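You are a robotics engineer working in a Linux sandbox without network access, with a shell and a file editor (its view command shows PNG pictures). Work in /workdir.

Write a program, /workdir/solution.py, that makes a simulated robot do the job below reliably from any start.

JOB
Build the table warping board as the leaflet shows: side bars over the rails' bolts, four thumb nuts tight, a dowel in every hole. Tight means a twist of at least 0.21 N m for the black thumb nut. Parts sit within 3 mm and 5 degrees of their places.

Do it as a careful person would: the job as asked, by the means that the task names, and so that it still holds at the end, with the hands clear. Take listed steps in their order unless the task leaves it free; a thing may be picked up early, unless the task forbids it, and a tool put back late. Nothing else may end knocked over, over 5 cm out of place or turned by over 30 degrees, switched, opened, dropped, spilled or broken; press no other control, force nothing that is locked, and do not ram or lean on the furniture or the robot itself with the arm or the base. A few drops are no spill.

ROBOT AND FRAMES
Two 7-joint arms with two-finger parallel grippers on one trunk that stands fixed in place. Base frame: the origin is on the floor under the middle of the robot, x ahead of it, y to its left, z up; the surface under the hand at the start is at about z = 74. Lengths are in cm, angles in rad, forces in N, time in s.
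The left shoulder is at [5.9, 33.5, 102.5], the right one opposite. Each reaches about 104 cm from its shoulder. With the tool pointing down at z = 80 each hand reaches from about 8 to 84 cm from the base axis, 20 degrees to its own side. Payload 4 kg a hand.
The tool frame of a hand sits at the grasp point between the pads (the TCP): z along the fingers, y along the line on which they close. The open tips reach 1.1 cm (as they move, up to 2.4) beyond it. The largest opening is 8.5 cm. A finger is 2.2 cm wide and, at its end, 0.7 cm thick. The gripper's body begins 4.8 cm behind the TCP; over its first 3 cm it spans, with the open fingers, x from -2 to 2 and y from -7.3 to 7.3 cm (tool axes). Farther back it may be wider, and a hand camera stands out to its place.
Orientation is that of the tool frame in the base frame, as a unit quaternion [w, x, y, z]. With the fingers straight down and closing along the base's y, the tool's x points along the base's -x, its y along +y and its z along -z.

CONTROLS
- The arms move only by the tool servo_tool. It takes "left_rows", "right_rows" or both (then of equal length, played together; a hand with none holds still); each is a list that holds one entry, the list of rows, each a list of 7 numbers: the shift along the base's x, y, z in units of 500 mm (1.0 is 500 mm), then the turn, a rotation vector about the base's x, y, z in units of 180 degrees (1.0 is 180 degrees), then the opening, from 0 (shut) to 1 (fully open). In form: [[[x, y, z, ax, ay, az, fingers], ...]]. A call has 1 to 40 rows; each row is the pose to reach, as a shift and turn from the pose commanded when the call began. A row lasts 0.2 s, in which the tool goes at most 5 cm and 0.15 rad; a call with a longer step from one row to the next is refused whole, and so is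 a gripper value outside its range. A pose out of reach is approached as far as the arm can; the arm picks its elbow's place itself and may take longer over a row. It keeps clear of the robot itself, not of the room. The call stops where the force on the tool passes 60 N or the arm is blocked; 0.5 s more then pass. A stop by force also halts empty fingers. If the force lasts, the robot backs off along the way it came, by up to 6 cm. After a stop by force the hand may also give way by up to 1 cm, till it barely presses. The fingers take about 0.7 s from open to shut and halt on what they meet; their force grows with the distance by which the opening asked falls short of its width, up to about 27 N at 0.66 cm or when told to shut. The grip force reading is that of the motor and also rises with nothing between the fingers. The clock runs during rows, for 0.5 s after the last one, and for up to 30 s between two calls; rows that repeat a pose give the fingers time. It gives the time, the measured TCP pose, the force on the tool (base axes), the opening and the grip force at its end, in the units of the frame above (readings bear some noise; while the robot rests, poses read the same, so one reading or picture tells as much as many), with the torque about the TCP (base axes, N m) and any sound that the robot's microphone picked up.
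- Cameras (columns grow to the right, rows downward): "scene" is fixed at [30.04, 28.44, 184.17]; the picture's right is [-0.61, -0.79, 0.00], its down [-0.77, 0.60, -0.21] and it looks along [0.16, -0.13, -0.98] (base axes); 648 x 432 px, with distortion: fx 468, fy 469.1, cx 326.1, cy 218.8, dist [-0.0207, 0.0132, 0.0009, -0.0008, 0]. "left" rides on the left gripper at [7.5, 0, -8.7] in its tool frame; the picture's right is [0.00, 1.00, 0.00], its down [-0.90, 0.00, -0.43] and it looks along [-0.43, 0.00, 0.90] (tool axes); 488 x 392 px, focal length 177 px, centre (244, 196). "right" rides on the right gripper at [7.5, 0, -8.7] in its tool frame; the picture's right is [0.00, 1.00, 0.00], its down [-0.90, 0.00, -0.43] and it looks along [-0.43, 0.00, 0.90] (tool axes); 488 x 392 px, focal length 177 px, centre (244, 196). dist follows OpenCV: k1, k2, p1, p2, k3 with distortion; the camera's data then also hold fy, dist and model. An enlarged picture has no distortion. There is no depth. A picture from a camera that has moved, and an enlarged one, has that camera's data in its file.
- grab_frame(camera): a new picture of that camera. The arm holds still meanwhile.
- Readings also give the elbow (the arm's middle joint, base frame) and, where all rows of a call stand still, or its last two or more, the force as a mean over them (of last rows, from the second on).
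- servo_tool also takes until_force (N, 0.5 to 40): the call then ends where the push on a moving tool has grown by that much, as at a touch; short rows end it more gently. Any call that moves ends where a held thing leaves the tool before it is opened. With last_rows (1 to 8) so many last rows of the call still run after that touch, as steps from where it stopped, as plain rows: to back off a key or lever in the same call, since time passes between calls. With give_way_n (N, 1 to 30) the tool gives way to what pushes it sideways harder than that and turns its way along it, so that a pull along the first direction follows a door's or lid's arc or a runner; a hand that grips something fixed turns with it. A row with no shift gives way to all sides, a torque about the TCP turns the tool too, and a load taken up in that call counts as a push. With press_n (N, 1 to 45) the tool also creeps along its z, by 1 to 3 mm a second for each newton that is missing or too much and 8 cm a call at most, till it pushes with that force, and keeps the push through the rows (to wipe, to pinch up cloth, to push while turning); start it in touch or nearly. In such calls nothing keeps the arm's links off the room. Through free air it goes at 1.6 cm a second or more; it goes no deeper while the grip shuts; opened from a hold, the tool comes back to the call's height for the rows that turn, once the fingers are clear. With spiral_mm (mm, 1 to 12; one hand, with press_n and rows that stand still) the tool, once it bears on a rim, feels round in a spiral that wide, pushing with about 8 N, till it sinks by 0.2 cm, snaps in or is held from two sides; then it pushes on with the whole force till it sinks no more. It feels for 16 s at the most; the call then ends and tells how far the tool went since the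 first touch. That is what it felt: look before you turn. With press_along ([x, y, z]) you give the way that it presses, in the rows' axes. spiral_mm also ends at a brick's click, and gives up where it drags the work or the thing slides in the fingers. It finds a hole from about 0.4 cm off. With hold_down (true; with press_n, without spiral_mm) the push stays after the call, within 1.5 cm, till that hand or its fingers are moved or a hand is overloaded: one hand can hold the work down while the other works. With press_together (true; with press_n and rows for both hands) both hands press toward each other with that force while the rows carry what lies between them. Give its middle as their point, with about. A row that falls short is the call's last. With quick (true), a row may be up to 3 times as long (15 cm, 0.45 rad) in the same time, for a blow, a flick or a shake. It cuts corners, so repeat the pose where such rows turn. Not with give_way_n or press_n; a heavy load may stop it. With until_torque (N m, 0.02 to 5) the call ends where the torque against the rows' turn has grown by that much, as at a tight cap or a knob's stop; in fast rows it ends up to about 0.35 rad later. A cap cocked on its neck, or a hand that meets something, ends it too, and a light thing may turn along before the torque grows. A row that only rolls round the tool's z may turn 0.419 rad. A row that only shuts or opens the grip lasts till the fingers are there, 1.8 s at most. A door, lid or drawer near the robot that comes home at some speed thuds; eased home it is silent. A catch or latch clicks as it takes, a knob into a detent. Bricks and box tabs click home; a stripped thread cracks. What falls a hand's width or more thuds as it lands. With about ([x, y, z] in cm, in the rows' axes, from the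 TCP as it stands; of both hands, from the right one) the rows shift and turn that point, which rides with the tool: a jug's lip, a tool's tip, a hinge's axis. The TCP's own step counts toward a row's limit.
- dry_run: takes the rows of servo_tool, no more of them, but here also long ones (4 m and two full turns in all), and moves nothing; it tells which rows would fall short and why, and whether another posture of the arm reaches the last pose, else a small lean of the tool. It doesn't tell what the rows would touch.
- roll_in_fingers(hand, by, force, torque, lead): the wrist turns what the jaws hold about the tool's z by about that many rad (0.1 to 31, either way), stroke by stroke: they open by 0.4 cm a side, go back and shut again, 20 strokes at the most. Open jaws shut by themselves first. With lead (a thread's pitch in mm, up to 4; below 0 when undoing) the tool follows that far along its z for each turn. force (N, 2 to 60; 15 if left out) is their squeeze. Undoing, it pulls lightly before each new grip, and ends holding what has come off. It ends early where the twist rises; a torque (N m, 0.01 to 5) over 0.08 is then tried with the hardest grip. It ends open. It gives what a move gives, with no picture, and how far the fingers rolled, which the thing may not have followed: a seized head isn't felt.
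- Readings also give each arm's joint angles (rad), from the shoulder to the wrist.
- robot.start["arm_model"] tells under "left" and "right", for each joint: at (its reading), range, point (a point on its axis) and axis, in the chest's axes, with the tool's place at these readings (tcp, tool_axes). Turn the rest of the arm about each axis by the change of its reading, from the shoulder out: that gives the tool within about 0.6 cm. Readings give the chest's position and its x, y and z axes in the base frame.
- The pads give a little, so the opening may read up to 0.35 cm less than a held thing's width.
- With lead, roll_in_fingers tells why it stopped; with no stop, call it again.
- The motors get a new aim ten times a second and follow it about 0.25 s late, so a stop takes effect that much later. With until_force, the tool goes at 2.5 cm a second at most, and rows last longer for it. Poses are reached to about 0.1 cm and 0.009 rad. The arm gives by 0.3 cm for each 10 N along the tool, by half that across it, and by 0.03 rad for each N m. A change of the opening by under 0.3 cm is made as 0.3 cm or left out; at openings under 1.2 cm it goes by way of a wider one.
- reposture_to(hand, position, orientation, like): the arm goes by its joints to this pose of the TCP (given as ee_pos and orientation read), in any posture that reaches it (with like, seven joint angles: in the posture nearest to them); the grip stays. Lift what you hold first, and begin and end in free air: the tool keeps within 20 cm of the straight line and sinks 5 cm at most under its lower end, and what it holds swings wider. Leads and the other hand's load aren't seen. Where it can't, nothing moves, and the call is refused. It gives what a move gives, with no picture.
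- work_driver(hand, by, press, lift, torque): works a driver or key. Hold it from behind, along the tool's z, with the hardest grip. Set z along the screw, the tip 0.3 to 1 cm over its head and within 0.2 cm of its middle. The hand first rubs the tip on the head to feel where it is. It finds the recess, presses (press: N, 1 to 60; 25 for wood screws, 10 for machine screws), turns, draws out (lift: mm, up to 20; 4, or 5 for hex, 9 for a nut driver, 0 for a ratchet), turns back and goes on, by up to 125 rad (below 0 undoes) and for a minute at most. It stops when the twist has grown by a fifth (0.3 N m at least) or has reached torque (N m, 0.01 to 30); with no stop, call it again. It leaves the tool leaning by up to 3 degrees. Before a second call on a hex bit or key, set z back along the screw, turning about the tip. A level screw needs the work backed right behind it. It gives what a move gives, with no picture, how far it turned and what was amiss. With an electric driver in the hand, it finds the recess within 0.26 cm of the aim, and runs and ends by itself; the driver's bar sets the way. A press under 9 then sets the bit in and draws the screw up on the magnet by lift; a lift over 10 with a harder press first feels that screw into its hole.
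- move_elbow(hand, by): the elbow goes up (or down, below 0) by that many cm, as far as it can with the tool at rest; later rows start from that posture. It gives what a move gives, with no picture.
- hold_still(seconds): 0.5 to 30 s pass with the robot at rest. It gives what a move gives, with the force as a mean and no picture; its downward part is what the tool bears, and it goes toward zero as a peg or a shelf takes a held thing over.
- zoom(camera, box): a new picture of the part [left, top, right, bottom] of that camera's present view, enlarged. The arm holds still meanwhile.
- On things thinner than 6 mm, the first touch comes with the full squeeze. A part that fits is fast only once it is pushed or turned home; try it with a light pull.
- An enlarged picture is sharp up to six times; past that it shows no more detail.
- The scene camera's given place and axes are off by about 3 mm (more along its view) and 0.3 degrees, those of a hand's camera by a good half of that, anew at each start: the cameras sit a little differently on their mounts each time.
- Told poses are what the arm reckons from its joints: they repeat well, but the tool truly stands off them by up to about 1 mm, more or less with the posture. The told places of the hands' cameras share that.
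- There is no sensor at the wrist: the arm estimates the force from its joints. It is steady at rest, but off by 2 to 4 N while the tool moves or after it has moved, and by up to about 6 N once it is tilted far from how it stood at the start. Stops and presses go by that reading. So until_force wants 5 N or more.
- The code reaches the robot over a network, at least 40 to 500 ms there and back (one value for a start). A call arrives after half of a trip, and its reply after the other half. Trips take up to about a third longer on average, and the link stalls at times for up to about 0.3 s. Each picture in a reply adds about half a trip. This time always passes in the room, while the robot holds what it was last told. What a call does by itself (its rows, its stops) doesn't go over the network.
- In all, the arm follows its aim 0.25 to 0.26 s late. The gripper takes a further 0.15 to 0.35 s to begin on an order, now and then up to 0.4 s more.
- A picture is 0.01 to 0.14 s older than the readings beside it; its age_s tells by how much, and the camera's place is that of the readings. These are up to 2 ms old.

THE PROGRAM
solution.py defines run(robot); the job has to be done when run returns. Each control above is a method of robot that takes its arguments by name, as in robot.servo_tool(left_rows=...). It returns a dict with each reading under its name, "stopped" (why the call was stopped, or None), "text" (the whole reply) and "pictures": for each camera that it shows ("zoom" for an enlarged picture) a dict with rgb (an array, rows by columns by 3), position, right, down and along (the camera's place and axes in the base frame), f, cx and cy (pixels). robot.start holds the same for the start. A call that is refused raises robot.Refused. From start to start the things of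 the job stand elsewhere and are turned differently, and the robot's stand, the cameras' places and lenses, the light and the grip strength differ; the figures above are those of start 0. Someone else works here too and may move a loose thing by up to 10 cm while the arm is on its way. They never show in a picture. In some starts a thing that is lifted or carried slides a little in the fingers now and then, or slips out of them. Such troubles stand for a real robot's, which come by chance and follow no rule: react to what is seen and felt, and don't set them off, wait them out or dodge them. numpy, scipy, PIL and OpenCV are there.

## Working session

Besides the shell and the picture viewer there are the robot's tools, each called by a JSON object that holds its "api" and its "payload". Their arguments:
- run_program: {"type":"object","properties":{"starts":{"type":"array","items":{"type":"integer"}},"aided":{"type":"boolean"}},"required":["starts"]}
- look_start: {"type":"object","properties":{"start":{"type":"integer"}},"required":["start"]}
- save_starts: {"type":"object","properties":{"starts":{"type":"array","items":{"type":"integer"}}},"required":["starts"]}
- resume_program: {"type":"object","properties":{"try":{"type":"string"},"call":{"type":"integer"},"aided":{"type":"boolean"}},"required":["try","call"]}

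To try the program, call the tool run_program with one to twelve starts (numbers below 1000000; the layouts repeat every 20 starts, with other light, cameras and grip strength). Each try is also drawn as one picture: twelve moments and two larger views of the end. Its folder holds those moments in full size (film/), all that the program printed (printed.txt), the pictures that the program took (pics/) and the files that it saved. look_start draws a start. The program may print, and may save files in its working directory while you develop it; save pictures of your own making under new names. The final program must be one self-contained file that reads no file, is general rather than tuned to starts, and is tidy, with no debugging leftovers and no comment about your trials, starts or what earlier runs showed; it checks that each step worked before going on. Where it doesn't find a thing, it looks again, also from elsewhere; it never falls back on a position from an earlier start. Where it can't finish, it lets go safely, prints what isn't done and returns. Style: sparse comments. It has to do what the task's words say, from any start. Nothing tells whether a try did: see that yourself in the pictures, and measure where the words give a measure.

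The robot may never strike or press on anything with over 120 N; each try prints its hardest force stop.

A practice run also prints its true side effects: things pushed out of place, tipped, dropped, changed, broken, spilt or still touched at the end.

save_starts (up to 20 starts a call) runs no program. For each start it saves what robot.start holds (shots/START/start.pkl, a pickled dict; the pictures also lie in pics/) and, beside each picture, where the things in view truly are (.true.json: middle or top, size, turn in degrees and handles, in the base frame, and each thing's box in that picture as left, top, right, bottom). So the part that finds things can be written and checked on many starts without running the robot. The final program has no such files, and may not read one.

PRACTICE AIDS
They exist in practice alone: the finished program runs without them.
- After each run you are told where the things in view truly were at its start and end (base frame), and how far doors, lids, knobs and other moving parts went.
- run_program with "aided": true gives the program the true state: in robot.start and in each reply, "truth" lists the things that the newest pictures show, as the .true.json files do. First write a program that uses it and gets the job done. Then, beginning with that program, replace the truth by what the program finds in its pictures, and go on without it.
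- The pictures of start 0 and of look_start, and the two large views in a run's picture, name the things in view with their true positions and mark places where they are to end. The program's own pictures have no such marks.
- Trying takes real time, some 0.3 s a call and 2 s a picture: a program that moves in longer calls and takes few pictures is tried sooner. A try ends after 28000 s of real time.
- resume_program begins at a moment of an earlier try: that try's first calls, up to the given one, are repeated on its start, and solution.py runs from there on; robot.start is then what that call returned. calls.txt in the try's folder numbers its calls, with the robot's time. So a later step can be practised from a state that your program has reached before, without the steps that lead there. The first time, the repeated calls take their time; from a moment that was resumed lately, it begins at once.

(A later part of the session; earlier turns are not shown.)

```bash
cd /workdir && cat src/a_core.py src/a_image.py src/z_debug.py
```

```text
"""Builds the table warping board: rails, side bars, thumb nuts, dowels. Lengths in cm, angles in rad."""
import functools
import itertools
from collections import namedtuple

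import cv2
import numpy as np
from scipy import ndimage
from scipy.optimize import least_squares
from scipy.spatial.distance import cdist
from scipy.spatial.transform import Rotation

PI = np.pi
UP = np.array([0.0, 0.0, 1.0])
FULL_OPENING = 8.5
UPPER_ARM, FOREARM, WRIST_LENGTH = 42.1, 31.4, 31.0
PARKING = {"left": (32, 60, 108), "right": (34, -45, 108)}
EASY_POSTURE = [0.0, 0.2, 0.0, 1.6, 0.0, 1.3, 0.0]
CAMERA_PLACE = np.array([7.5, 0.0, -8.8])
CAMERA_AXES = Rotation.from_euler("y", -0.4445).as_matrix() @ np.array([[0, -1, 0], [1, 0, 0], [0, 0, 1.0]])


class Trouble(Exception):
    """A step did not work out as it should."""


def wrap(angle, period=2 * PI):
    return (angle + period / 2) % period - period / 2


def unit(angle):
    return np.array([np.cos(angle), np.sin(angle), 0.0])


def normalised(vectors):
    return vectors / np.maximum(np.linalg.norm(vectors, axis=-1, keepdims=True), 1e-9)


def about_z(angle):
    return Rotation.from_euler("z", angle).as_matrix()


def at_height(point, z):
    return np.array([point[0], point[1], z], float)


def tool_axes(angles):
    """Axes of a tool that points down at angles (yaw, pitch, roll) = 0."""
    return Rotation.from_euler("ZYX", angles).as_matrix() @ np.diag([-1.0, 1.0, -1.0])


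def tool_angles(axes, near_yaw):
    yaw, pitch, roll = Rotation.from_matrix(axes @ np.diag([-1.0, 1.0, -1.0])).as_euler("ZYX")
    return np.array([near_yaw + wrap(yaw - near_yaw), pitch, roll])


def circle(count):
    return np.array([unit(angle) for angle in np.linspace(0, 2 * PI, count, endpoint=False)])


def plane_grid(centre, half, step):
    """Points of a level patch; rows run along x and columns along y."""
    half = np.broadcast_to(half, 2)
    x, y = np.meshgrid(*(np.arange(-h, h + 1e-6, step) for h in half), indexing="ij")
    return np.stack([x, y, 0 * x], -1) + centre


def apart(a, b):
    """Level distance."""
    return np.linalg.norm(np.asarray(a)[..., :2] - np.asarray(b)[..., :2], axis=-1)


def tip_depth(opening):
    """How far the fingertips reach beyond the TCP."""
    return np.interp(opening, [2.0, 3.4, 4.6, 6.0, 8.5], [2.41, 2.3, 2.16, 1.9, 1.07])


def facing(point, distance, angles, ahead=1.5):
    """The tool pose that has the point that far beyond the TCP and a little toward the camera."""
    return np.r_[point - tool_axes(angles) @ [ahead, 0, distance], angles]


class Pose:
    def __init__(self, pos, axes):
        self.pos, self.axes = np.array(pos, float), np.array(axes, float)

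    @classmethod
    def flat(cls, pos, yaw):
        return cls(pos, about_z(yaw))

    def __call__(self, points):
        return self.pos + np.asarray(points, float) @ self.axes.T

    def __mul__(self, other):
        return Pose(self(other.pos), self.axes @ other.axes)

    def inverse(self):
        return Pose(-self.pos @ self.axes, self.axes.T)

    def nudged(self, change):
        return self * Pose(change[:3], Rotation.from_rotvec(change[3:]).as_matrix())

    @property
    def yaw(self):
        return np.arctan2(self.axes[1, 0], self.axes[0, 0])

    @property
    def tilt(self):
        return np.arccos(min(abs(self.axes[2, 2]), 1.0))


class View:
    """A picture of a hand camera with the tool pose that it was taken from."""

    def __init__(self, picture, tcp, mount):
        self.rgb = np.asarray(picture["rgb"], np.float32)
        self.f = picture["f"]
        self.centre = np.array([picture["cx"], picture["cy"]])
        left, _, right = np.linalg.svd(np.stack([picture[k] for k in ("right", "down", "along")], 1))
        self.tool = left @ right @ CAMERA_AXES.T
        self.tcp = np.array(tcp, float)
        self.set_mount(mount)

    def set_mount(self, mount):
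        self.origin = self.tcp + self.tool @ (CAMERA_PLACE + mount[:3])
        self.axes = self.tool @ Rotation.from_rotvec(mount[3:]).as_matrix() @ CAMERA_AXES

    def project(self, points):
        local = (np.asarray(points, float) - self.origin) @ self.axes
        return self.centre + self.f * local[..., :2] / np.maximum(local[..., 2:], 1e-3)

    def rays(self, pixels):
        flat = (np.asarray(pixels, float) - self.centre) / self.f
        return np.concatenate([flat, np.ones_like(flat[..., :1])], -1) @ self.axes.T

    def on_plane(self, pixels, z):
        rays = self.rays(pixels)
        return self.origin + rays * ((z - self.origin[2]) / rays[..., 2])[..., None]

    def sample(self, points, image=None):
        """Colours where the points fall in the picture; NaN outside it."""
        pixels = (self.project(points) - 0.5).astype(np.float32)
        image = self.rgb if image is None else image
        return cv2.remap(image, pixels[..., 0], pixels[..., 1], cv2.INTER_LINEAR, borderValue=(np.nan,) * 4)

    def in_front(self, points):
        """Whether the points lie in the part of the picture that the gripper leaves free."""
        local = (points - self.origin) @ self.axes
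        return local[..., 1] < 0.13 * local[..., 2]

    def patch(self, z, step, half=45):
        """A level grid over what the picture shows."""
        width, height = self.rgb.shape[1::-1]
        return plane_grid(self.on_plane([width / 2, height / 3], z), min(half * 200 / self.f + 4, half), step)


class Arm:
    def __init__(self, robot, side):
        self.robot, self.side = robot, side
        model = robot.start["arm_model"][side]
        self.shoulder = np.array(robot.start["chest position"]) + np.array(model["point"][1])
        self.partner, self.calibrated = None, False
        self.roll_sign = -np.sign(np.dot(model["axis"][6], model["tool_axes"][2]))
        self.lens = robot.start["pictures"].get(side) or robot.grab_frame(camera=side)["pictures"][side]
        self.mount = np.zeros(6)
        self.read(robot.start, anew=True)
        self.opening = min(self.width, FULL_OPENING)
        self.adopt()

    def read(self, reply, anew=False):
        self.pos = np.array(reply[self.side + "_ee_pos"], float)
        w, x, y, z = reply[self.side + "_orientation"]
        self.axes = Rotation.from_quat([x, y, z, w]).as_matrix()
        self.width = reply[self.side + "_gripper_width"]
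        self.joints = np.array(reply[self.side + "_joint angles"], float)
        near_yaw = self.easy_yaw(self.pos) + self.roll_sign * self.joints[6] if anew else self.angles[0]
        self.angles = tool_angles(self.axes, near_yaw)
        self.reply = reply

    def adopt(self, share=1.0):
        """Draws the reckoned command toward the measured pose."""
        if share == 1.0:
            self.aim = np.r_[self.pos, self.angles]
        else:
            self.aim = self.aim + share * (np.r_[self.pos, self.angles] - self.aim)

    def easy_yaw(self, point):
        """The yaw at which the last joint is in the middle of its range."""
        return PI + np.arctan2(point[1] - self.shoulder[1], point[0] - self.shoulder[0])

    def yaw_near(self, point, yaw, period=2 * PI):
        easy = self.easy_yaw(point)
        return easy + wrap(yaw - easy, period)

    def reach_margin(self, point, angles=(0, 0, 0)):
        wrist = np.asarray(point, float) - WRIST_LENGTH * tool_axes(angles)[:, 2]
        span = np.linalg.norm(wrist - self.shoulder, axis=-1)
        return np.minimum(span - 24.5, 72.0 - span)

    def at_ease(self, pose):
        """Whether a pose is in reach with the elbow up, and the wrist bent down and off its stops."""
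        axes = tool_axes(pose[3:])
        way = pose[:3] - WRIST_LENGTH * axes[:, 2] - self.shoulder
        span = np.linalg.norm(way)
        if not 24.8 < span < 71.7:
            return False
        dip = np.arccos((span ** 2 + FOREARM ** 2 - UPPER_ARM ** 2) / (2 * FOREARM * span)) - np.arcsin(way[2] / span)
        along, _, over = Rotation.from_euler("ZY", [np.arctan2(way[1], way[0]), dip]).as_matrix().T @ axes
        return over[2] < -0.2 and along[2] > -0.32 and abs(np.arctan2(along[1], along[0])) < 2.6

    def can_work(self, pose, height):
        """Whether the arm can come down to a pose from that height, clear of the trunk and of its partner."""
        wrist = pose[:3] - WRIST_LENGTH * tool_axes(pose[3:])[:, 2]
        return (abs(pose[3] - self.easy_yaw(pose)) < 2.3 and wrist[0] > 15
                and apart(wrist, PARKING[self.partner.side]) > 15
                and self.at_ease(pose) and self.at_ease(np.r_[pose[:2], height, pose[3:]]))

    def can_turn(self, start, end):
        """Whether the wrist stays at ease between two tilted poses."""
        return max(abs(start[4]), abs(end[4])) < 0.35 or all(map(self.at_ease, np.linspace(start, end, 7)[1:-1]))

    def effort(self, pose):
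        """Small where the wrist is at ease and the hand on its own side."""
        return 0.03 * abs(pose[3] - self.easy_yaw(pose)) + 0.005 * abs(pose[1] - self.shoulder[1])

    def pose_for(self, goal, held, near_yaw=None):
        """The pose that brings a held thing to its goal."""
        hand = goal * held.inverse()
        return np.r_[hand.pos, tool_angles(hand.axes, self.aim[3] if near_yaw is None else near_yaw)]

    def pose(self, pos=None, yaw=None, pitch=None, roll=None):
        pose = self.aim.copy()
        if pos is not None:
            pose[:3] = pos
        if yaw is not None:
            pose[3:] = yaw, 0.0, 0.0
        if pitch is not None:
            pose[4] = pitch
        if roll is not None:
            pose[5] = roll
        return pose

    def play(self, poses, **options):
        """One servo call through the poses, one a row."""
        start = tool_axes(self.aim[3:])
        rows = [[*((pose[:3] - self.aim[:3]) / 50),
                 *(Rotation.from_matrix(tool_axes(pose[3:]) @ start.T).as_rotvec() / PI),
                 self.opening / FULL_OPENING] for pose in poses]
        reply = self.robot.servo_tool(**{self.side + "_rows": [np.array(rows).tolist()]}, **options)
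        self.read(reply)
        self.aim = np.array(poses[-1], float)
        miss = np.r_[self.pos, self.angles] - self.aim
        arrived = not reply["stopped"] and np.linalg.norm(miss[:3]) < 0.6 and np.abs(miss[3:]).max() < 0.06
        self.adopt(0.15 if arrived and "press_n" not in options else 1.0)
        return arrived

    def follow(self, waypoints, speed=18.0, opening=None, rest=0, **options):
        """Straight legs through the waypoints; tells whether the last one was reached."""
        if opening is not None:
            self.opening = float(np.clip(opening, 0, FULL_OPENING))
        poses, last = [], self.aim
        for target in waypoints:
            step = target - last
            count = max(np.linalg.norm(step[:3]) / (0.2 * speed), np.abs(step[3:]).sum() / 0.14, 1)
            count = int(np.ceil(count - 1e-6))
            poses += [last + step * (k + 1) / count for k in range(count)]
            last = target
        poses += [last] * rest
        while poses:
            count = 1
            while (count < min(40, len(poses)) and np.abs(poses[count][:3] - self.aim[:3]).max() < 48
                   and np.abs(poses[count][3:] - self.aim[3:]).sum() < 3.0):
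                count += 1
            if not self.play(poses[:count], **options):
                return False
            poses = poses[count:]
        return True

    def move(self, pos=None, yaw=None, pitch=None, roll=None, **options):
        return self.follow([self.pose(pos, yaw, pitch, roll)], **options)

    def settle(self, target, points=((0, 0, 0),), tolerance=0.04, **options):
        """Comes at a pose afresh until friction leaves these points of the tool's frame close to their places."""
        self.go(target, **options)
        wanted = Pose(target[:3], tool_axes(target[3:]))(points)
        for count in range(8):
            if apart(self.hand(points), wanted).max() < tolerance * (1 + count / 6):
                break
            aim = self.aim + 0.3 * (target - np.r_[self.pos, self.angles])
            self.play([aim + [0.2, 0.2, 0.4, 0.03, 0, 0]] * 2 + [aim])
        log("settled", count, apart(self.hand(points), wanted).max().round(3))

    def route(self, target, height):
        """Up to the height, across and down."""
        start, end = self.aim.copy(), target.copy()
        start[2], end[2] = max(start[2], height), max(end[2], height)
        return [b for a, b in zip((self.aim, start, end), (start, end, target)) if np.abs(b - a).max() > 1e-6] or [target]

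    def unwind(self):
        """Takes the joints back to an easy posture, high over the table."""
        place = np.array([40, self.shoulder[1], 112])
        for _ in range(4):
            relief = -0.1 * self.roll_sign * self.joints[6]
            yaw = self.aim[3] + self.easy_yaw(place) - self.easy_yaw(self.pos) + 4 * relief
            if self.follow(self.route(self.pose(place, yaw), 96)):
                break
            self.follow([self.aim + [0, 0, 0.5, relief, 0, 0]])
        self.read(self.robot.reposture_to(hand=self.side, position=place.tolist(), orientation=[0, 1, 0, 0],
                                          like=EASY_POSTURE), anew=True)
        self.adopt()
        log("unwound", self.joints)

    def fly(self, target, height, **options):
        """Goes to a pose by way of a height; where its joints have wound up, the arm first takes them back."""
        shoulder, wrist, bend = np.abs(self.joints[[0, 2]]).max(), abs(self.joints[4]), self.joints[5]
        if height and not self.holds and (shoulder > 1.9 or wrist > 1.6 or bend < 0.15):
            self.unwind()
        arrived = self.follow(self.route(target, height), **options)
        if height and not arrived and not self.reply["stopped"] and self.at_ease(target):
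            self.unwind()
            arrived = self.follow(self.route(target, height), **options)
        return arrived

    def park(self):
        place = PARKING[self.side]
        if np.linalg.norm(self.pos - place) > 6:
            self.fly(self.pose(place, PI), 100)
        if np.linalg.norm(self.pos - place) > 10:
            raise Trouble(f"the {self.side} arm cannot get out of the way")

    def travel(self, target, height, **options):
        """Only one arm works at a time."""
        self.partner.park()
        return self.fly(target, height, **options)

    def grip(self, opening):
        self.move(opening=opening)

    @property
    def hand(self):
        return Pose(self.pos, self.axes)

    @property
    def holds(self):
        return self.width > self.opening + 0.5

    def go(self, target, height=0.0, **options):
        if not self.travel(target, height, **options):
            raise Trouble(f"the {self.side} hand did not get where it should ({self.reply['stopped'] or 'out of reach'})")

    def lower(self, place, speed=1.5, force=6):
        """Goes down to a place or height unless a touch stops it twice in one spot; gives the height that is left."""
        place = at_height(self.aim, place) if np.isscalar(place) else place
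        for _ in range(4):
            before = self.pos[2]
            if self.move(place, speed=speed, until_force=force) or before - self.pos[2] < 0.12:
                break
        return self.pos[2] - place[2]

    def rise(self, by, **options):
        return self.move(self.aim[:3] + by * UP, **{"speed": 8, **options})

    def check_hold(self, width, name):
        if abs(self.width - width) > 0.4 or "left the tool" in (self.reply.get("stopped") or ""):
            raise Trouble(f"the {name} is not in the fingers")

    def viewpoint(self, point, distance, yaw=None, ahead=1.5):
        """The most upright pose within reach that has the point in plain view, that far beyond the TCP."""
        yaw = self.easy_yaw(point) if yaw is None else yaw
        poses = [facing(point, distance, (yaw, pitch, 0), ahead) for pitch in (0, 0.15, -0.15, 0.3, -0.3, 0.45, 0.6)]
        return max(poses, key=lambda pose: min(self.reach_margin(pose[:3], pose[3:]), 0.5))

    def look(self, points=None, margin=0.0):
        """A picture, enlarged around the points where they are given."""
        if points is None:
            return View(self.robot.grab_frame(camera=self.side)["pictures"][self.side], self.pos, self.mount)
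        points = (np.reshape(points, (-1, 1, 3)) + margin * circle(8)).reshape(-1, 3)
        local = (self.hand.inverse()(points) - CAMERA_PLACE) @ CAMERA_AXES
        pixels = [self.lens["cx"], self.lens["cy"]] + self.lens["f"] * local[:, :2] / np.maximum(local[:, 2:], 1.0)
        half = np.array(self.lens["rgb"].shape[1::-1]) / 2
        low, high = np.clip(pixels.min(0), 0, 2 * half), np.clip(pixels.max(0), 0, 2 * half)
        size = half * np.clip(np.max((high - low) / (2 * half)), 1 / 6, 0.99)
        middle = np.clip((low + high) / 2, size, 2 * half - size)
        reply = self.robot.zoom(camera=self.side, box=np.r_[middle - size, middle + size].tolist())
        return View(reply["pictures"]["zoom"], self.pos, self.mount)


def blurred(image, sigma):
    return cv2.GaussianBlur(image, (0, 0), sigma)


def brightness(rgb):
    return np.log(rgb.mean(-1) + 6)


def redness(rgb):
    return np.log((rgb[..., 0] + 4) / (rgb[..., 1] + 4))


def greenness(rgb):
    """High on the table, near zero on grey things, whatever the colour cast."""
    return np.log((rgb[..., 1] + 4) ** 2 / ((rgb[..., 0] + 4) * (rgb[..., 2] + 4)))


def wood_light(rgb):
    """Highest on the upper faces of the rails and bars."""
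    return rgb[..., 0] - 0.6 * rgb[..., 1]


def tint(rgb):
    """Colour as brightness and two hues, scaled so that 1 is a clear difference."""
    return np.stack([brightness(rgb) / 0.25, redness(rgb) / 0.14, greenness(rgb) / 0.22], -1)


def pick_pixels(image, pixels):
    pixels = (pixels - 0.5).astype(np.float32)
    return cv2.remap(image, pixels[..., 0], pixels[..., 1], cv2.INTER_LINEAR, borderMode=cv2.BORDER_REPLICATE)


def outline(view, skin, pitch):
    """Points on the outline of a convex body and their outward directions in the picture."""
    pixels = view.project(skin)
    hull = cv2.convexHull(pixels.astype(np.float32), returnPoints=False).ravel()
    points, normals = [], []
    for a, b in zip(hull, np.roll(hull, -1)):
        count = int(np.linalg.norm(skin[b] - skin[a]) / pitch) + 1
        points += [skin[a] + (k + 0.5) / count * (skin[b] - skin[a]) for k in range(count)]
        side = pixels[b] - pixels[a]
        normals += [np.array([side[1], -side[0]]) / (np.linalg.norm(side) + 1e-9)] * count
    return np.array(points), np.array(normals)


def mean_under(image, mask):
    return cv2.filter2D(image.astype(np.float32), -1, (mask / mask.sum()).astype(np.float32))


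def ring_mean(image, inner, outer):
    size = int(np.ceil(outer))
    distance = np.hypot(*np.mgrid[-size:size + 1, -size:size + 1])
    return mean_under(image, (distance >= inner) & (distance <= outer))


def shifted_round(image, radius, count):
    """For each cell, the values on a circle around it."""
    return np.stack([np.roll(image, np.round(radius * way[:2]).astype(int), (0, 1)) for way in circle(count)])


def peaks(image, threshold, spacing):
    cells = np.argwhere((image == ndimage.maximum_filter(image, spacing)) & (image > threshold))
    return tuple(cells[np.argsort(-image[tuple(cells.T)])].T)


def summit(values, offsets):
    """Where each row of values peaks, and whether that is a true peak."""
    best = 1 + values[:, 1:-1].argmax(1)
    before, top, after = (values[np.arange(len(best)), best + k] for k in (-1, 0, 1))
    shift = np.clip(0.5 * (before - after) / np.minimum(before - 2 * top + after, -1e-6), -0.5, 0.5)
    return offsets[best] + shift * (offsets[1] - offsets[0]), top >= np.maximum(before, after)


def slopes(profiles, offsets, blur):
    sigma = max(blur / (offsets[1] - offsets[0]), 1)
    return ndimage.gaussian_filter1d(np.nan_to_num(profiles), sigma, 1, order=1, mode="nearest")


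def steepest(profiles, offsets, blur):
    """Where each profile rises most steeply, and whether that can be trusted."""
    found, good = summit(slopes(profiles, offsets, blur), offsets)
    return found, good & np.isfinite(profiles).all(1)


def soften(errors):
    """Keeps stray edge points from pulling a fit."""
    return np.sign(errors) * np.sqrt(np.log1p(errors ** 2))


def fit_circle(view, image, centre, radius, search):
    """The level circle near the centre where the image rises going outward, and the share of it that shows."""
    pixel = np.linalg.norm(view.origin - centre) / view.f
    around = circle(40)
    spots = plane_grid(centre, search, 0.06).reshape(-1, 1, 3)
    inner, outer = (view.sample(spots + (radius + gap) * around, image) for gap in (-0.1, 0.1))
    rise = np.nan_to_num(outer - inner)
    centre = spots[np.argmax(np.clip(rise, None, np.percentile(rise, 97)).mean(1)), 0]
    for reach in (0.16, 0.1):
        offsets = np.linspace(-1, 1, 31) * (reach + pixel)
        profiles = view.sample(centre + around[:, None] * (radius + offsets)[:, None], image)
        found, good = steepest(profiles, offsets, 1.2 * pixel)
        good &= profiles[:, -6:].mean(1) - profiles[:, :6].mean(1) > 0.08
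        ways = np.c_[around[:, :2], np.ones(40)][good]
        fit = least_squares(lambda v: np.r_[soften((ways @ v - found[good]) / 0.03), v / [1, 1, 0.02]], np.zeros(3))
        centre = centre + [*fit.x[:2], 0]
    return centre, np.sum(np.abs(ways @ fit.x - found[good]) < 0.03 + 0.5 * pixel) / 40


def colour_steps(colours, pixels, normals, offsets):
    """How sharply the colour changes along the normals."""
    profiles = pick_pixels(colours, pixels[:, None] + offsets[:, None] * normals[:, None])
    return np.linalg.norm(slopes(profiles, offsets, 1.3), axis=-1) / (offsets[1] - offsets[0])


def fit_body(views, edges, start, freedom, reaches, change=(0,) * 6):
    """Refines a pose by the colour steps along edges(view, pose); freedom is the expected size of its errors.

    Each of several views may be a little off. Also gives the least share of the edges that a view bears out."""
    freedom = np.r_[freedom, np.full(2 * len(views), 0.04 if len(views) > 1 else 0.0005)]
    pose, change = start.nudged(change), np.r_[change, np.zeros(2 * len(views))]
    colours = [tint(blurred(view.rgb, 0.8)) for view in views]
    for reach in reaches:
        seen = []
        for view, image, shift in zip(views, colours, change[6:].reshape(-1, 2)):
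            points, normals = edges(view, pose)
            scale = view.f / np.linalg.norm(view.origin - points.mean(0))
            pixels = view.project(points) + scale * shift
            offsets = np.linspace(-1, 1, 41) * (reach * scale + 1.5)
            steps = colour_steps(image, pixels, normals, offsets)
            found, good = summit(steps, offsets)
            good &= steps.max(1) > 0.08
            seen.append((view, pose.inverse()(points), normals, pixels + found[:, None] * normals, scale, good))

        def errors(values):
            trial, shifts = start.nudged(values[:6]), values[6:].reshape(-1, 2)
            return [np.sum(((view.project(trial(points)) - pixels) / scale + shift) * normals, 1)[good]
                    for (view, points, normals, pixels, scale, good), shift in zip(seen, shifts)]

        change = least_squares(lambda v: np.r_[soften(np.concatenate(errors(v)) / (0.3 * reach)), v / freedom],
                               change, x_scale=freedom, max_nfev=25).x
        pose = start.nudged(change[:6])
    return pose, min(np.sum(np.abs(error) < 0.06) / len(entry[1]) for entry, error in zip(seen, errors(change)))


# ---- debug only
import pickle as _pk, time as _tm
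np.set_printoptions(suppress=True, precision=2, linewidth=200)
_n = [0]
_log = open('log.txt', 'w', buffering=1)
_print = print
def log(*a): _print(*a, file=_log)
def print(*a): log('>>', *a); _print(*a)
_calls = [0]; _truth = [None]
def dump(view, name=''):
    d = dict(view.__dict__, truth=_truth[0]); d['rgb'] = d['rgb'].astype(np.uint8)
    _pk.dump(d, open(f'v{_n[0]:03d}{name}.pkl', 'wb')); _n[0] += 1
_read = Arm.read
def _rd(self, reply, anew=False):
    _read(self, reply, anew)
    extra = [l for l in reply['text'].split('\n') if not l.startswith(('left_', 'right_', 'chest', 'clock', 'left joints', 'right joints'))]
    log(f"  [{reply['clock']:.0f}] {self.side[0]}", self.pos, np.degrees(self.angles).round(1), 'F', np.array(reply[self.side+'_ft_force']), 'M', reply[self.side+'_moment'], 'w', self.width, 'j', self.joints.round(1), *extra)
Arm.read = _rd
_look = Arm.look
def _lk(self, *a, **k):
    v = _look(self, *a, **k); log('  view', _n[0], 'call', _calls[0]); dump(v); return v
Arm.look = _lk
def save_state(bench, **more):
    d = dict(beams={k: (p.pos, p.axes) for k, p in bench.beams.items()}, rack=bench.rack, rack_body=bench.rack_body, backdrop=bench.backdrop, standing=bench.standing, nuts=bench.nuts, mounts=[a.mount for a in bench.arms], cal=[a.calibrated for a in bench.arms], **more)
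    _pk.dump(d, open(f'state{_calls[0]:04d}.pkl', 'wb')); log('STATE', _calls[0])
def load_state(bench, d):
    bench.beams.update({k: Pose(*p) for k, p in d['beams'].items()})
    bench.rack, bench.standing = (np.array(d[k], float).reshape(-1, 3) for k in ('rack', 'standing'))
    bench.nuts = np.array([(list(n) + [2.0])[:4] for n in d['nuts']], float).reshape(-1, 4)
    bench.rack_body = np.array(d.get('rack_body', []), float).reshape(-1, 3)
    bench.backdrop = np.array(d.get('backdrop', []), float).reshape(-1, 4)
    for a, m, c in zip(bench.arms, d['mounts'], d['cal']): a.mount, a.calibrated = np.array(m), c
class _Count:
    def __init__(self, robot): self._r = robot
    def __getattr__(self, k):
        v = getattr(self._r, k)
        if k in ('start', 'Refused'): return v
        def f(**a):
            _calls[0] += 1
            r = v(**a); _truth[0] = r.get('truth')
            return r
        return f
_init = Bench.__init__
def _bi(self, robot): _init(self, _Count(robot))
Bench.__init__ = _bi
def _wrap(cls, name, **extra):
    f = getattr(cls, name)
    def g(self, *a):
        save_state(self.bench, step=name, args=a, **{k: getattr(self, k) for k in extra})
        return f(self, *a)
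    setattr(cls, name, g)
_wrap(NutWork, 'fit_all'); _wrap(NutWork, 'fit', brought=1); _wrap(DowelWork, 'fill', filled=1, hole=1)
```

```bash
cd /workdir && cat src/b_beams.py src/c_calib.py src/d_nuts.py
```

```text
TABLE, BOARD = 74.0, 0.6
THICK, LAP, BOLT_TOP, HOLE_RADIUS = 2.4, 1.2, 3.4, 0.62


class Shape:
    """Edges of a wooden part as points with outward normals; the origin is the middle of its underside."""

    def __init__(self, name, length, holes):
        self.name, self.length = name, length
        self.holes = np.array([[x, y, THICK] for x, y in holes])
        self.points, self.normals, self.drops = np.zeros((0, 3)), np.zeros((0, 3)), np.zeros(0)
        self.groups = np.zeros(0, int)
        for k, hole in enumerate(self.holes):
            self.add_circle(hole, HOLE_RADIUS, k)

    @property
    def corners(self):
        return np.array([[x * self.length / 2, y, THICK] for x in (-1, 1) for y in (-2, 2)])

    @property
    def uppermost(self):
        """The edge points that stay in view once the frame is put together."""
        return (self.points[:, 2] == THICK) & (self.groups != -3)

    @property
    def telling(self):
        """The laps of a rail or the bolt holes of a bar."""
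        return ~self.uppermost & (self.groups != -2)

    def spine(self, pitch=1.0):
        return np.array([[x, 0, THICK] for x in np.arange(2 - self.length / 2, self.length / 2 - 1.9, pitch)])

    def add(self, points, normals, drop, group):
        self.points = np.vstack([self.points, points])
        self.normals = np.vstack([self.normals, np.broadcast_to(normals, points.shape)])
        self.drops = np.r_[self.drops, np.full(len(points), drop)]
        self.groups = np.r_[self.groups, np.full(len(points), group)]

    def add_circle(self, centre, radius, group):
        around = circle(int(40 * radius))
        self.add(centre + radius * around, -around, 0.0, group)

    def add_line(self, start, end, normal, pitch=0.6, group=-1):
        count = int(np.linalg.norm(np.subtract(end, start)) / pitch) + 1
        self.add(np.linspace(start, end, count), normal, start[2], group)


def rail_shape(name, holes):
    shape = Shape(name, 36.0, [(x, 0) for x in holes])
    for side in (-1, 1):
        shape.add_line([-13.5, 2 * side, THICK], [13.5, 2 * side, THICK], [0, side, 0])
        shape.add_line([18 * side, -1.6, LAP], [18 * side, 1.6, LAP], [side, 0, 0], 0.25, -2)
        for end in (-1, 1):
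            shape.add_line([15 * end, 2 * side, LAP], [17.7 * end, 2 * side, LAP], [0, side, 0], 0.4)
    return shape


def bar_shape():
    shape = Shape("side bar", 28.0, [(x, 0) for x in (-6.6, -2.2, 2.2, 6.6)])
    for side in (-1, 1):
        shape.add_line([-13.6, 2 * side, THICK], [13.6, 2 * side, THICK], [0, side, 0])
        shape.add_line([14 * side, -1.6, THICK], [14 * side, 1.6, THICK], [side, 0, 0], 0.25, -2)
        shape.add_circle(np.array([12 * side, 0, THICK]), 0.37, -3)
    return shape


HEAD, FOOT, BAR = rail_shape("head rail", (-10, -5, 0)), rail_shape("foot rail", (8,)), bar_shape()


def find_holes(view, z):
    """Dark round spots in wood."""
    step = 0.15
    grid = view.patch(z, step)
    rgb = np.nan_to_num(view.sample(grid))
    light = wood_light(rgb)
    around = ring_mean(light, 0.9 / step, 1.4 / step)
    response = 1 - (ring_mean(light, 0, 0.45 / step) + 2) / (around + 2)
    wood = ring_mean(redness(blurred(rgb, 1.0)) > 0.22, 0.9 / step, 1.4 / step)
    return grid[peaks(response * (wood > 0.9), 0.2, 13)][:40]


def edge_contrast(view, shape, poses, gap):
    """For each pose and edge point, how clearly wood ends there (up to 1); NaN out of view."""
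    light = wood_light(view.rgb)
    light = np.dstack([light, redness(blurred(view.rgb, 1.0))])
    sides = [view.sample(np.stack([pose(shape.points + s * gap * shape.normals) for pose in poses]), light)
             for s in (-1, 1)]
    step = (sides[0][..., 0] - sides[1][..., 0]) / (np.abs(sides[0][..., 0]) + 5)
    return np.clip(step / 0.3, -0.3, 1) * (sides[0][..., 1] > 0.2)


def match(view, shape, poses, gap):
    """Agreement of the outline, the ends and the holes with the picture, for each pose."""
    contrast = np.nan_to_num(edge_contrast(view, shape, poses, gap), nan=0.3)
    parts = [shape.groups == -1, shape.groups == -2, shape.groups >= 0]
    return sum(weight * contrast[:, part].mean(1) for weight, part in zip((0.45, 0.15, 0.4), parts))


def shows(view, shape, pose):
    """Whether the part of a beam that should be in the picture is there."""
    contrast = edge_contrast(view, shape, [pose], 0.25)[0][view.in_front(pose(shape.points))]
    log("shows", np.nanmean(contrast).round(2))
    return np.nanmean(contrast) > 0.5


def best_of(view, shape, poses, gap):
    scores = np.concatenate([match(view, shape, poses[k:k + 4000], gap) for k in range(0, len(poses), 4000)])
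    return poses[int(np.argmax(scores))]


def best_near(view, shape, pose, reach=0.6, step=0.15):
    """The best match on a grid of small shifts and turns."""
    shifts = np.arange(-reach, reach + 1e-6, step)
    poses = [pose * Pose.flat([x, y, 0], a / 14) for x, y, a in itertools.product(shifts, repeat=3)]
    return best_of(view, shape, poses, 1.2 * step)


def edge_pixels(view, shape, pose, reach, use=None):
    """Finds the edges within reach of where the pose puts them: indices and pixels."""
    eye = pose.inverse()(view.origin) - shape.points
    face = shape.drops * np.sum(eye * shape.normals, 1) / eye[:, 2]
    offsets = np.linspace(-1, 1, 41) * (reach + 0.06)
    lines = pose(shape.points[:, None] + offsets[:, None] * shape.normals[:, None])
    rgb = view.sample(lines)
    light = wood_light(rgb)
    pixel = np.linalg.norm(eye, axis=1).mean() / view.f
    found, good = steepest(-light, offsets, pixel)
    good &= redness(rgb[:, :5].mean(1)) > 0.2
    good &= (light[:, :8].mean(1) - light[:, -8:].mean(1) > 0.1 * light[:, :8].mean(1))
    good &= (face < -0.02) | (face > reach + 0.1) | (shape.drops == 0)
    if use is not None:
        good &= use
    index = np.flatnonzero(good)
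    return index, view.project(pose(shape.points[index] + found[index, None] * shape.normals[index]))


def edge_errors(view, shape, pose, index, pixels):
    eye, rays = pose.inverse()(view.origin), view.rays(pixels) @ pose.axes
    points = shape.points[index]
    hits = eye + rays * ((points[:, 2] - eye[2]) / rays[:, 2])[:, None]
    return np.sum((hits - points) * shape.normals[index], 1)


LEVEL = np.array([1.0, 1.0, 0.1, 0.0003, 0.0003, 0.1])
ON_TABLE = LEVEL * [1, 1, 0.01, 1, 1, 1]


def fit_edges(view, shape, pose, freedom=LEVEL, use=None, reaches=(0.25, 0.12, 0.08)):
    """Refines a pose; freedom gives the expected size of each of its errors. Also returns the edge points that fit.

    Blur makes wood look a little wider or narrower, so that is fitted as well."""
    pixel = np.linalg.norm(view.origin - pose.pos) / view.f
    start, change, noise, freedom = pose, np.zeros(7), max(0.4 * pixel, 0.015), np.r_[freedom, 0.5 * pixel]
    for reach in reaches:
        index, pixels = edge_pixels(view, shape, pose, max(reach, 1.5 * pixel), use)

        def errors(values):
            return (edge_errors(view, shape, start.nudged(values[:6]), index, pixels) - values[6]) / noise

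        change = least_squares(lambda v: np.r_[soften(errors(v) / max(reach / 0.1, 1)), v / freedom], change,
                               x_scale=[1, 1, 1, 0.1, 0.1, 0.1, 1], max_nfev=25).x
        pose = start.nudged(change[:6])
    return pose, np.isin(np.arange(len(shape.points)), index[np.abs(errors(change)) < 2.5])


def find_beams(view, shape, base_z):
    """Poses of the parts of this shape in a picture with their scores, best first."""
    anchors = shape.holes[:max(1, len(shape.holes) // 2 + 1)] * [1, 1, 0]
    guesses = [Pose.flat(at_height(hole, base_z), yaw) * Pose.flat(-anchor, 0)
               for hole in find_holes(view, base_z + THICK) for anchor in anchors
               for yaw in np.arange(0, 2 * PI, 0.035)]
    if not guesses:
        return []
    scores = np.concatenate([match(view, shape, guesses[k:k + 4000], 0.35) for k in range(0, len(guesses), 4000)])
    found = []
    for k in np.argsort(-scores)[:300]:
        if scores[k] > 0.4 and len(found) < 5 and all(np.linalg.norm(guesses[k].pos - p.pos) > 2 for p in found):
            found.append(guesses[k])
    results = []
    for pose in found:
        pose = best_near(view, shape, pose, 0.3)
        pose, _ = fit_edges(view, shape, pose, LEVEL * [1, 1, 5, 1, 1, 1], reaches=(0.3, 0.2))
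        results.append((match(view, shape, [pose], 0.25)[0], pose))
    return sorted(results, key=lambda result: -result[0])


def borne_out(shape, inliers):
    holes = np.mean([inliers[shape.groups == k].mean() > 0.5 for k in range(len(shape.holes))])
    return inliers[(shape.groups == -1) & shape.uppermost].mean() > 0.55 and holes > 0.6


def best_leaning(view, shape, pose):
    """The best match among poses that may also be raised and tilted."""
    rng = np.random.default_rng(0)
    for share, gap in ((1.0, 0.7), (0.6, 0.5), (0.3, 0.3), (0.12, 0.2)):
        changes = share * rng.normal(size=(3000, 6)) * [2.5, 1.2, 1.5, 0.1, 0.07, 0.07]
        pose = best_of(view, shape, [pose] + [pose.nudged(change) for change in changes], gap)
    return pose


def fit_beam(view, shape, guess, covered):
    """The exact pose of a beam near a guess, or None if the picture doesn't bear it out."""
    guess = best_near(view, shape, Pose.flat(at_height(guess.pos, TABLE) if covered else guess.pos, guess.yaw))
    if covered:
        pose, inliers = fit_edges(view, shape, guess, ON_TABLE, shape.uppermost)
        return pose if borne_out(shape, inliers) else None
    fits = [fit_edges(view, shape, guess, np.array([1, 1, 0.5, 0.001, 0.05, 0.1]))]
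    if fits[0][1][shape.uppermost].mean() < 0.85:
        fits.append(fit_edges(view, shape, best_leaning(view, shape, guess), np.array([1, 1, 0.5, 0.05, 0.05, 0.1])))
    pose, inliers = max(fits, key=lambda fit: fit[1].mean() - 0.2 * fit[0].tilt)
    return pose if borne_out(shape, inliers) and inliers[shape.telling].mean() > 0.15 else None


def fit_held_beam(view, shape, pose):
    """The pose of a beam in the fingers, where it may have slid or swung."""
    pivot = Pose.flat([0, 0, THICK - 0.8], 0)
    for steps in ([0], np.arange(-5, 6)):
        trials = [(pose * pivot).nudged([0.2 * x, 0, -0.15 * z, 0, 0.025 * swing, 0]) * pivot.inverse()
                  for x, z, swing in itertools.product(steps, repeat=3)]
        found, inliers = fit_edges(view, shape, best_of(view, shape, trials, 0.15),
                                   np.array([0.3, 0.1, 0.3, 0.004, 0.04, 0.01]), reaches=(0.2, 0.1, 0.06))
        local = (found(shape.points) - view.tcp) @ view.tool
        shown = (local[:, 0] > 1.3) & (local[:, 0] < 9.8)
        log("held", inliers[shown].mean(), (pose.inverse() * found).pos, found.tilt)
        if inliers[shown].mean() > 0.8:
            return found
    if inliers[shown].mean() < 0.5:
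        raise Trouble(f"the {shape.name} cannot be made out in the fingers")
    return found


def calibrate(arm, bar, height):
    """Finds how the camera sits on the hand by looking at a side bar from several sides."""
    middle = bar([0, 0, THICK])
    easy = arm.easy_yaw(middle)
    views, marks = [], []
    for distance, turn, pitch, roll in ((24, 0, 0, 0), (16, 0, -0.35, 0), (16, 0, 0.35, 0), (14, 1.5, 0, 0),
                                        (17, 0.7, 0, 0.3), (17, -0.7, 0, -0.3), (14, -1.5, 0, 0)):
        target = facing(middle, distance, (easy + turn, pitch, roll))
        if arm.reach_margin(target[:3], target[3:]) < 0 or not arm.travel(target, height):
            continue
        view = arm.look(bar(BAR.holes), 4.0)
        pose, inliers = fit_edges(view, BAR, best_near(view, BAR, bar), np.array([1, 1, 0.5, 0.02, 0.02, 0.1]))
        marks += [(view, hole, view.project(pose(hole)))
                  for k, hole in enumerate(BAR.holes) if inliers[BAR.groups == k].mean() > 0.6]
        views.append(view)
    if len({id(view) for view, _, _ in marks}) < max(4, len(views) - 1):
        raise Trouble("the camera could not be checked against a side bar")

    def errors(values):
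        pose = bar.nudged(np.r_[values[6:9], 0, 0, values[9]])
        for view in views:
            view.set_mount(values[:6])
        misses = [view.on_plane(pixel, pose(hole)[2]) - pose(hole) for view, hole, pixel in marks]
        return np.r_[np.array(misses)[:, :2].ravel() / 0.05, values[:3] / 0.18, values[3:6] / 0.004]

    fit = least_squares(errors, np.zeros(10), loss="soft_l1")
    log("calib", len(marks), fit.x, fit.fun[:-6].std() * 0.05)
    if np.percentile(np.abs(fit.fun), 90) > 3:
        raise Trouble("the side bar moved while the camera was checked")
    arm.mount, arm.calibrated = fit.x[:6], True


# A nut is a disc on a boss; its pose is that of the disc's free face, which is on top when it is upright.
NUT_RADIUS, NUT_SIDE, BOSS_RADIUS, NUT_HEIGHT, NUT_BORE = 1.365, 1.1, 0.8, 1.5, 0.34
NUT_MIDDLE = -NUT_SIDE / 2 * UP
NUT_RINGS = [radius * circle(int(12 + 27 * radius)) - depth * UP for radius, depth in (
    (NUT_RADIUS, 0), (NUT_RADIUS, NUT_SIDE), (NUT_BORE, 0), (NUT_BORE, NUT_HEIGHT),
    (BOSS_RADIUS, NUT_SIDE), (BOSS_RADIUS, NUT_HEIGHT))]


def bare_table(view, points, blur):
    """Whether the picture has the table's colour at the points."""
    green, red = (feature(blurred(view.rgb, 1.5)[::3, ::3]) for feature in (greenness, redness))
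    table = (green > 0.22) & (red < 0.03)
    green, red = (np.median(green[table]), np.median(red[table])) if table.mean() > 0.02 else (0.4, -0.18)
    rgb = view.sample(points, blurred(view.rgb, blur))
    return (greenness(rgb) > 0.55 * green) & (redness(rgb) < min(red + 0.17, 0.06))


def spot_nuts(view, z):
    """Grey discs, flat or on edge, that differ from their ground on all sides, likeliest first."""
    step = 0.2
    grid, cells = view.patch(z, step), plane_grid(np.zeros(3), 1.2, step)
    rgb = view.sample(grid, blurred(view.rgb, max(view.f / 400, 0.5)))
    seen = np.isfinite(rgb[..., 0]) & view.in_front(grid)
    colours = tint(np.nan_to_num(rgb)).astype(np.float32)
    ground, seen_round = shifted_round(blurred(colours, 0.8), 2.0 / step, 16), shifted_round(seen, 2.0 / step, 16)

    def stands_out(mask):
        body = mean_under(colours, mask)
        uneven = np.sqrt(np.maximum(mean_under(colours ** 2, mask) - body ** 2, 0) @ [0.4, 1, 1])
        grey = (np.abs(body[..., 2]) < 0.8) & (np.abs(body[..., 1] - 0.2) < 1.4) & (body[..., 0] < np.log(170) / 0.25)
        light, red, green = np.moveaxis(ground - body, -1, 0)
        change = np.minimum(np.hypot(red, green) + np.clip(light, -1, 1.5) / 2, 2.5) * seen_round
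        lengthwise = np.maximum(change[:8], change[8:]).min(0)
        return grey * (np.minimum(np.sort(change, 0)[2:9].mean(0), lengthwise + 0.2) - 0.7 * uneven)

    strips = [np.all(np.abs(cells @ about_z(yaw)) < [1.1, 0.45, 1], -1) for yaw in np.arange(6) * PI / 6]
    score = np.maximum(stands_out(np.abs(apart(cells, [0, 0]) - 0.8) < 0.31),
                       0.8 * np.max([stands_out(strip) for strip in strips], 0))
    best = peaks(blurred(score * (ring_mean(seen, 0, 1.3 / step) > 0.99), 1.0), 0.5, 15)
    return grid[best], score[best]


def nut_edges(view, pose):
    """The edges of a nut that can be seen, past the fingers and the nut itself."""
    points, normals = outline(view, pose(np.vstack(NUT_RINGS[:2])), 0.2)
    for ring in NUT_RINGS:
        more, ways = outline(view, pose(ring), 0.2)
        new = cdist(more, points).min(1) > 0.2
        points, normals = np.vstack([points, more[new]]), np.vstack([normals, ways[new]])
    local = pose.inverse()(points)
    sight = normalised(pose.inverse()(view.origin) - local)
    x, y, z = np.moveaxis(local + np.geomspace(0.1, 2.5, 8)[:, None, None] * sight, -1, 0)
    hidden = (np.hypot(x, y) < np.where(z > -NUT_SIDE, NUT_RADIUS, BOSS_RADIUS) - 0.03) & (z < 0) & (z > -NUT_HEIGHT)
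    # The far side of the boss is as bright as the disc behind it.
    faint = (np.abs(apart(local, [0, 0]) - BOSS_RADIUS) < 0.05) & (np.sum((local * sight)[:, :2], 1) < 0.12)
    in_hand = (points - view.tcp) @ view.tool
    shown = ~hidden.any(0) & ~faint & ((np.abs(in_hand[:, 1]) < 1.1) | (in_hand[:, 2] > 3.2))
    return points[shown], normals[shown]


def fit_nut(views, pose, shift, tilt, reaches=(0.4, 0.2, 0.1)):
    """Refines the pose of a nut, given how far off it may be; also gives the share of it that shows."""
    freedom = np.r_[np.broadcast_to(shift, 3), np.broadcast_to(tilt, 2), 0.001]
    return fit_body(views, nut_edges, pose, freedom, reaches)


def fit_held_nut(view, pose):
    """The best fit for a nut in the fingers, where it may have slid or tipped."""
    fits = []
    for down, ahead in itertools.product((0, 0.3, -0.3, 0.6), (0, 0.3, -0.3)):
        start = Pose(pose.pos - down * UP + ahead * view.tool[:, 0], pose.axes)
        fits.append(fit_nut([view], start, (0.3, 0.1, 0.25), (0.01, 0.1), (0.2, 0.15, 0.1)))
        if fits[-1][1] > 0.93:
            break
    return max(fits, key=lambda fit: fit[1] - 0.2 * fit[0].tilt)


def nut_pose(middle, yaw, tilt):
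    return Pose(middle, Rotation.from_euler("ZY", [yaw, tilt]).as_matrix()) * Pose.flat(-NUT_MIDDLE, 0)


def spots_near(view, point):
    """Where a nut close to a point may have its top, likeliest first; the point itself comes last."""
    spots = spot_nuts(view, point[2])[0]
    return np.vstack([spots[apart(spots, point) < 2.5], point])


def fit_loose_nut(views, top):
    """The best fit for a nut that may lean, stand on its edge or lie upside down; its y axis is level."""
    rays = [normalised(spots_near(view, top)[0] - view.origin) for view in views]
    across = [np.eye(3) - np.outer(ray, ray) for ray in rays]
    sighted = np.linalg.solve(sum(across), sum(part @ view.origin for part, view in zip(across, views)))
    fits = []
    for tilts, ways in (((0, PI), 1), ((0.5, PI - 0.5), 6), ((PI / 2,), 12), ((1.0, PI - 1.0), 6)):
        starts = (sighted, top) if ways == 1 or apart(sighted, top) > 0.6 else (sighted,)
        for start, tilt, yaw in itertools.product(starts, tilts, np.arange(ways) * 2 * PI / ways):
            fits.append(fit_nut(views, nut_pose(start - 0.4 * UP, yaw, tilt), 0.5, 0.2))
        if max(share for _, share in fits) > 0.85:
            break
    nut, share = max(fits, key=lambda fit: fit[1])
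    x, y, z = nut.axes[:, 2]
    tilt = np.arctan2(np.hypot(x, y), z)
    odd = wrap(tilt, PI / 2)
    return nut_pose(nut(NUT_MIDDLE), np.arctan2(y, x), tilt - odd * (abs(odd) < 0.1)), share


def fit_bolt(view, point):
    """Where a bolt near this point comes out of its bar, and how clearly it shows (up to 1)."""
    skin = np.vstack([radius * circle(24) + height * UP for radius, height in ((0.3, 0), (0.3, 0.7), (0.215, 1.0))])
    points, normals = outline(view, point + skin, 0.08)
    red = redness(blurred(view.rgb, view.f / 600))
    gap = 0.05 * view.f / np.linalg.norm(view.origin - point) * normals
    for half, step in ((0.7, 0.07), (0.09, 0.015)):
        shifts = plane_grid(np.zeros(3), half, step).reshape(-1, 1, 3)
        pixels = view.project(points + shifts)
        rise = np.tanh((pick_pixels(red, pixels + gap) - pick_pixels(red, pixels - gap)) / 0.2).mean(1)
        point, points = (at + shifts[rise.argmax(), 0] for at in (point, points))
    return point, rise.max()
```

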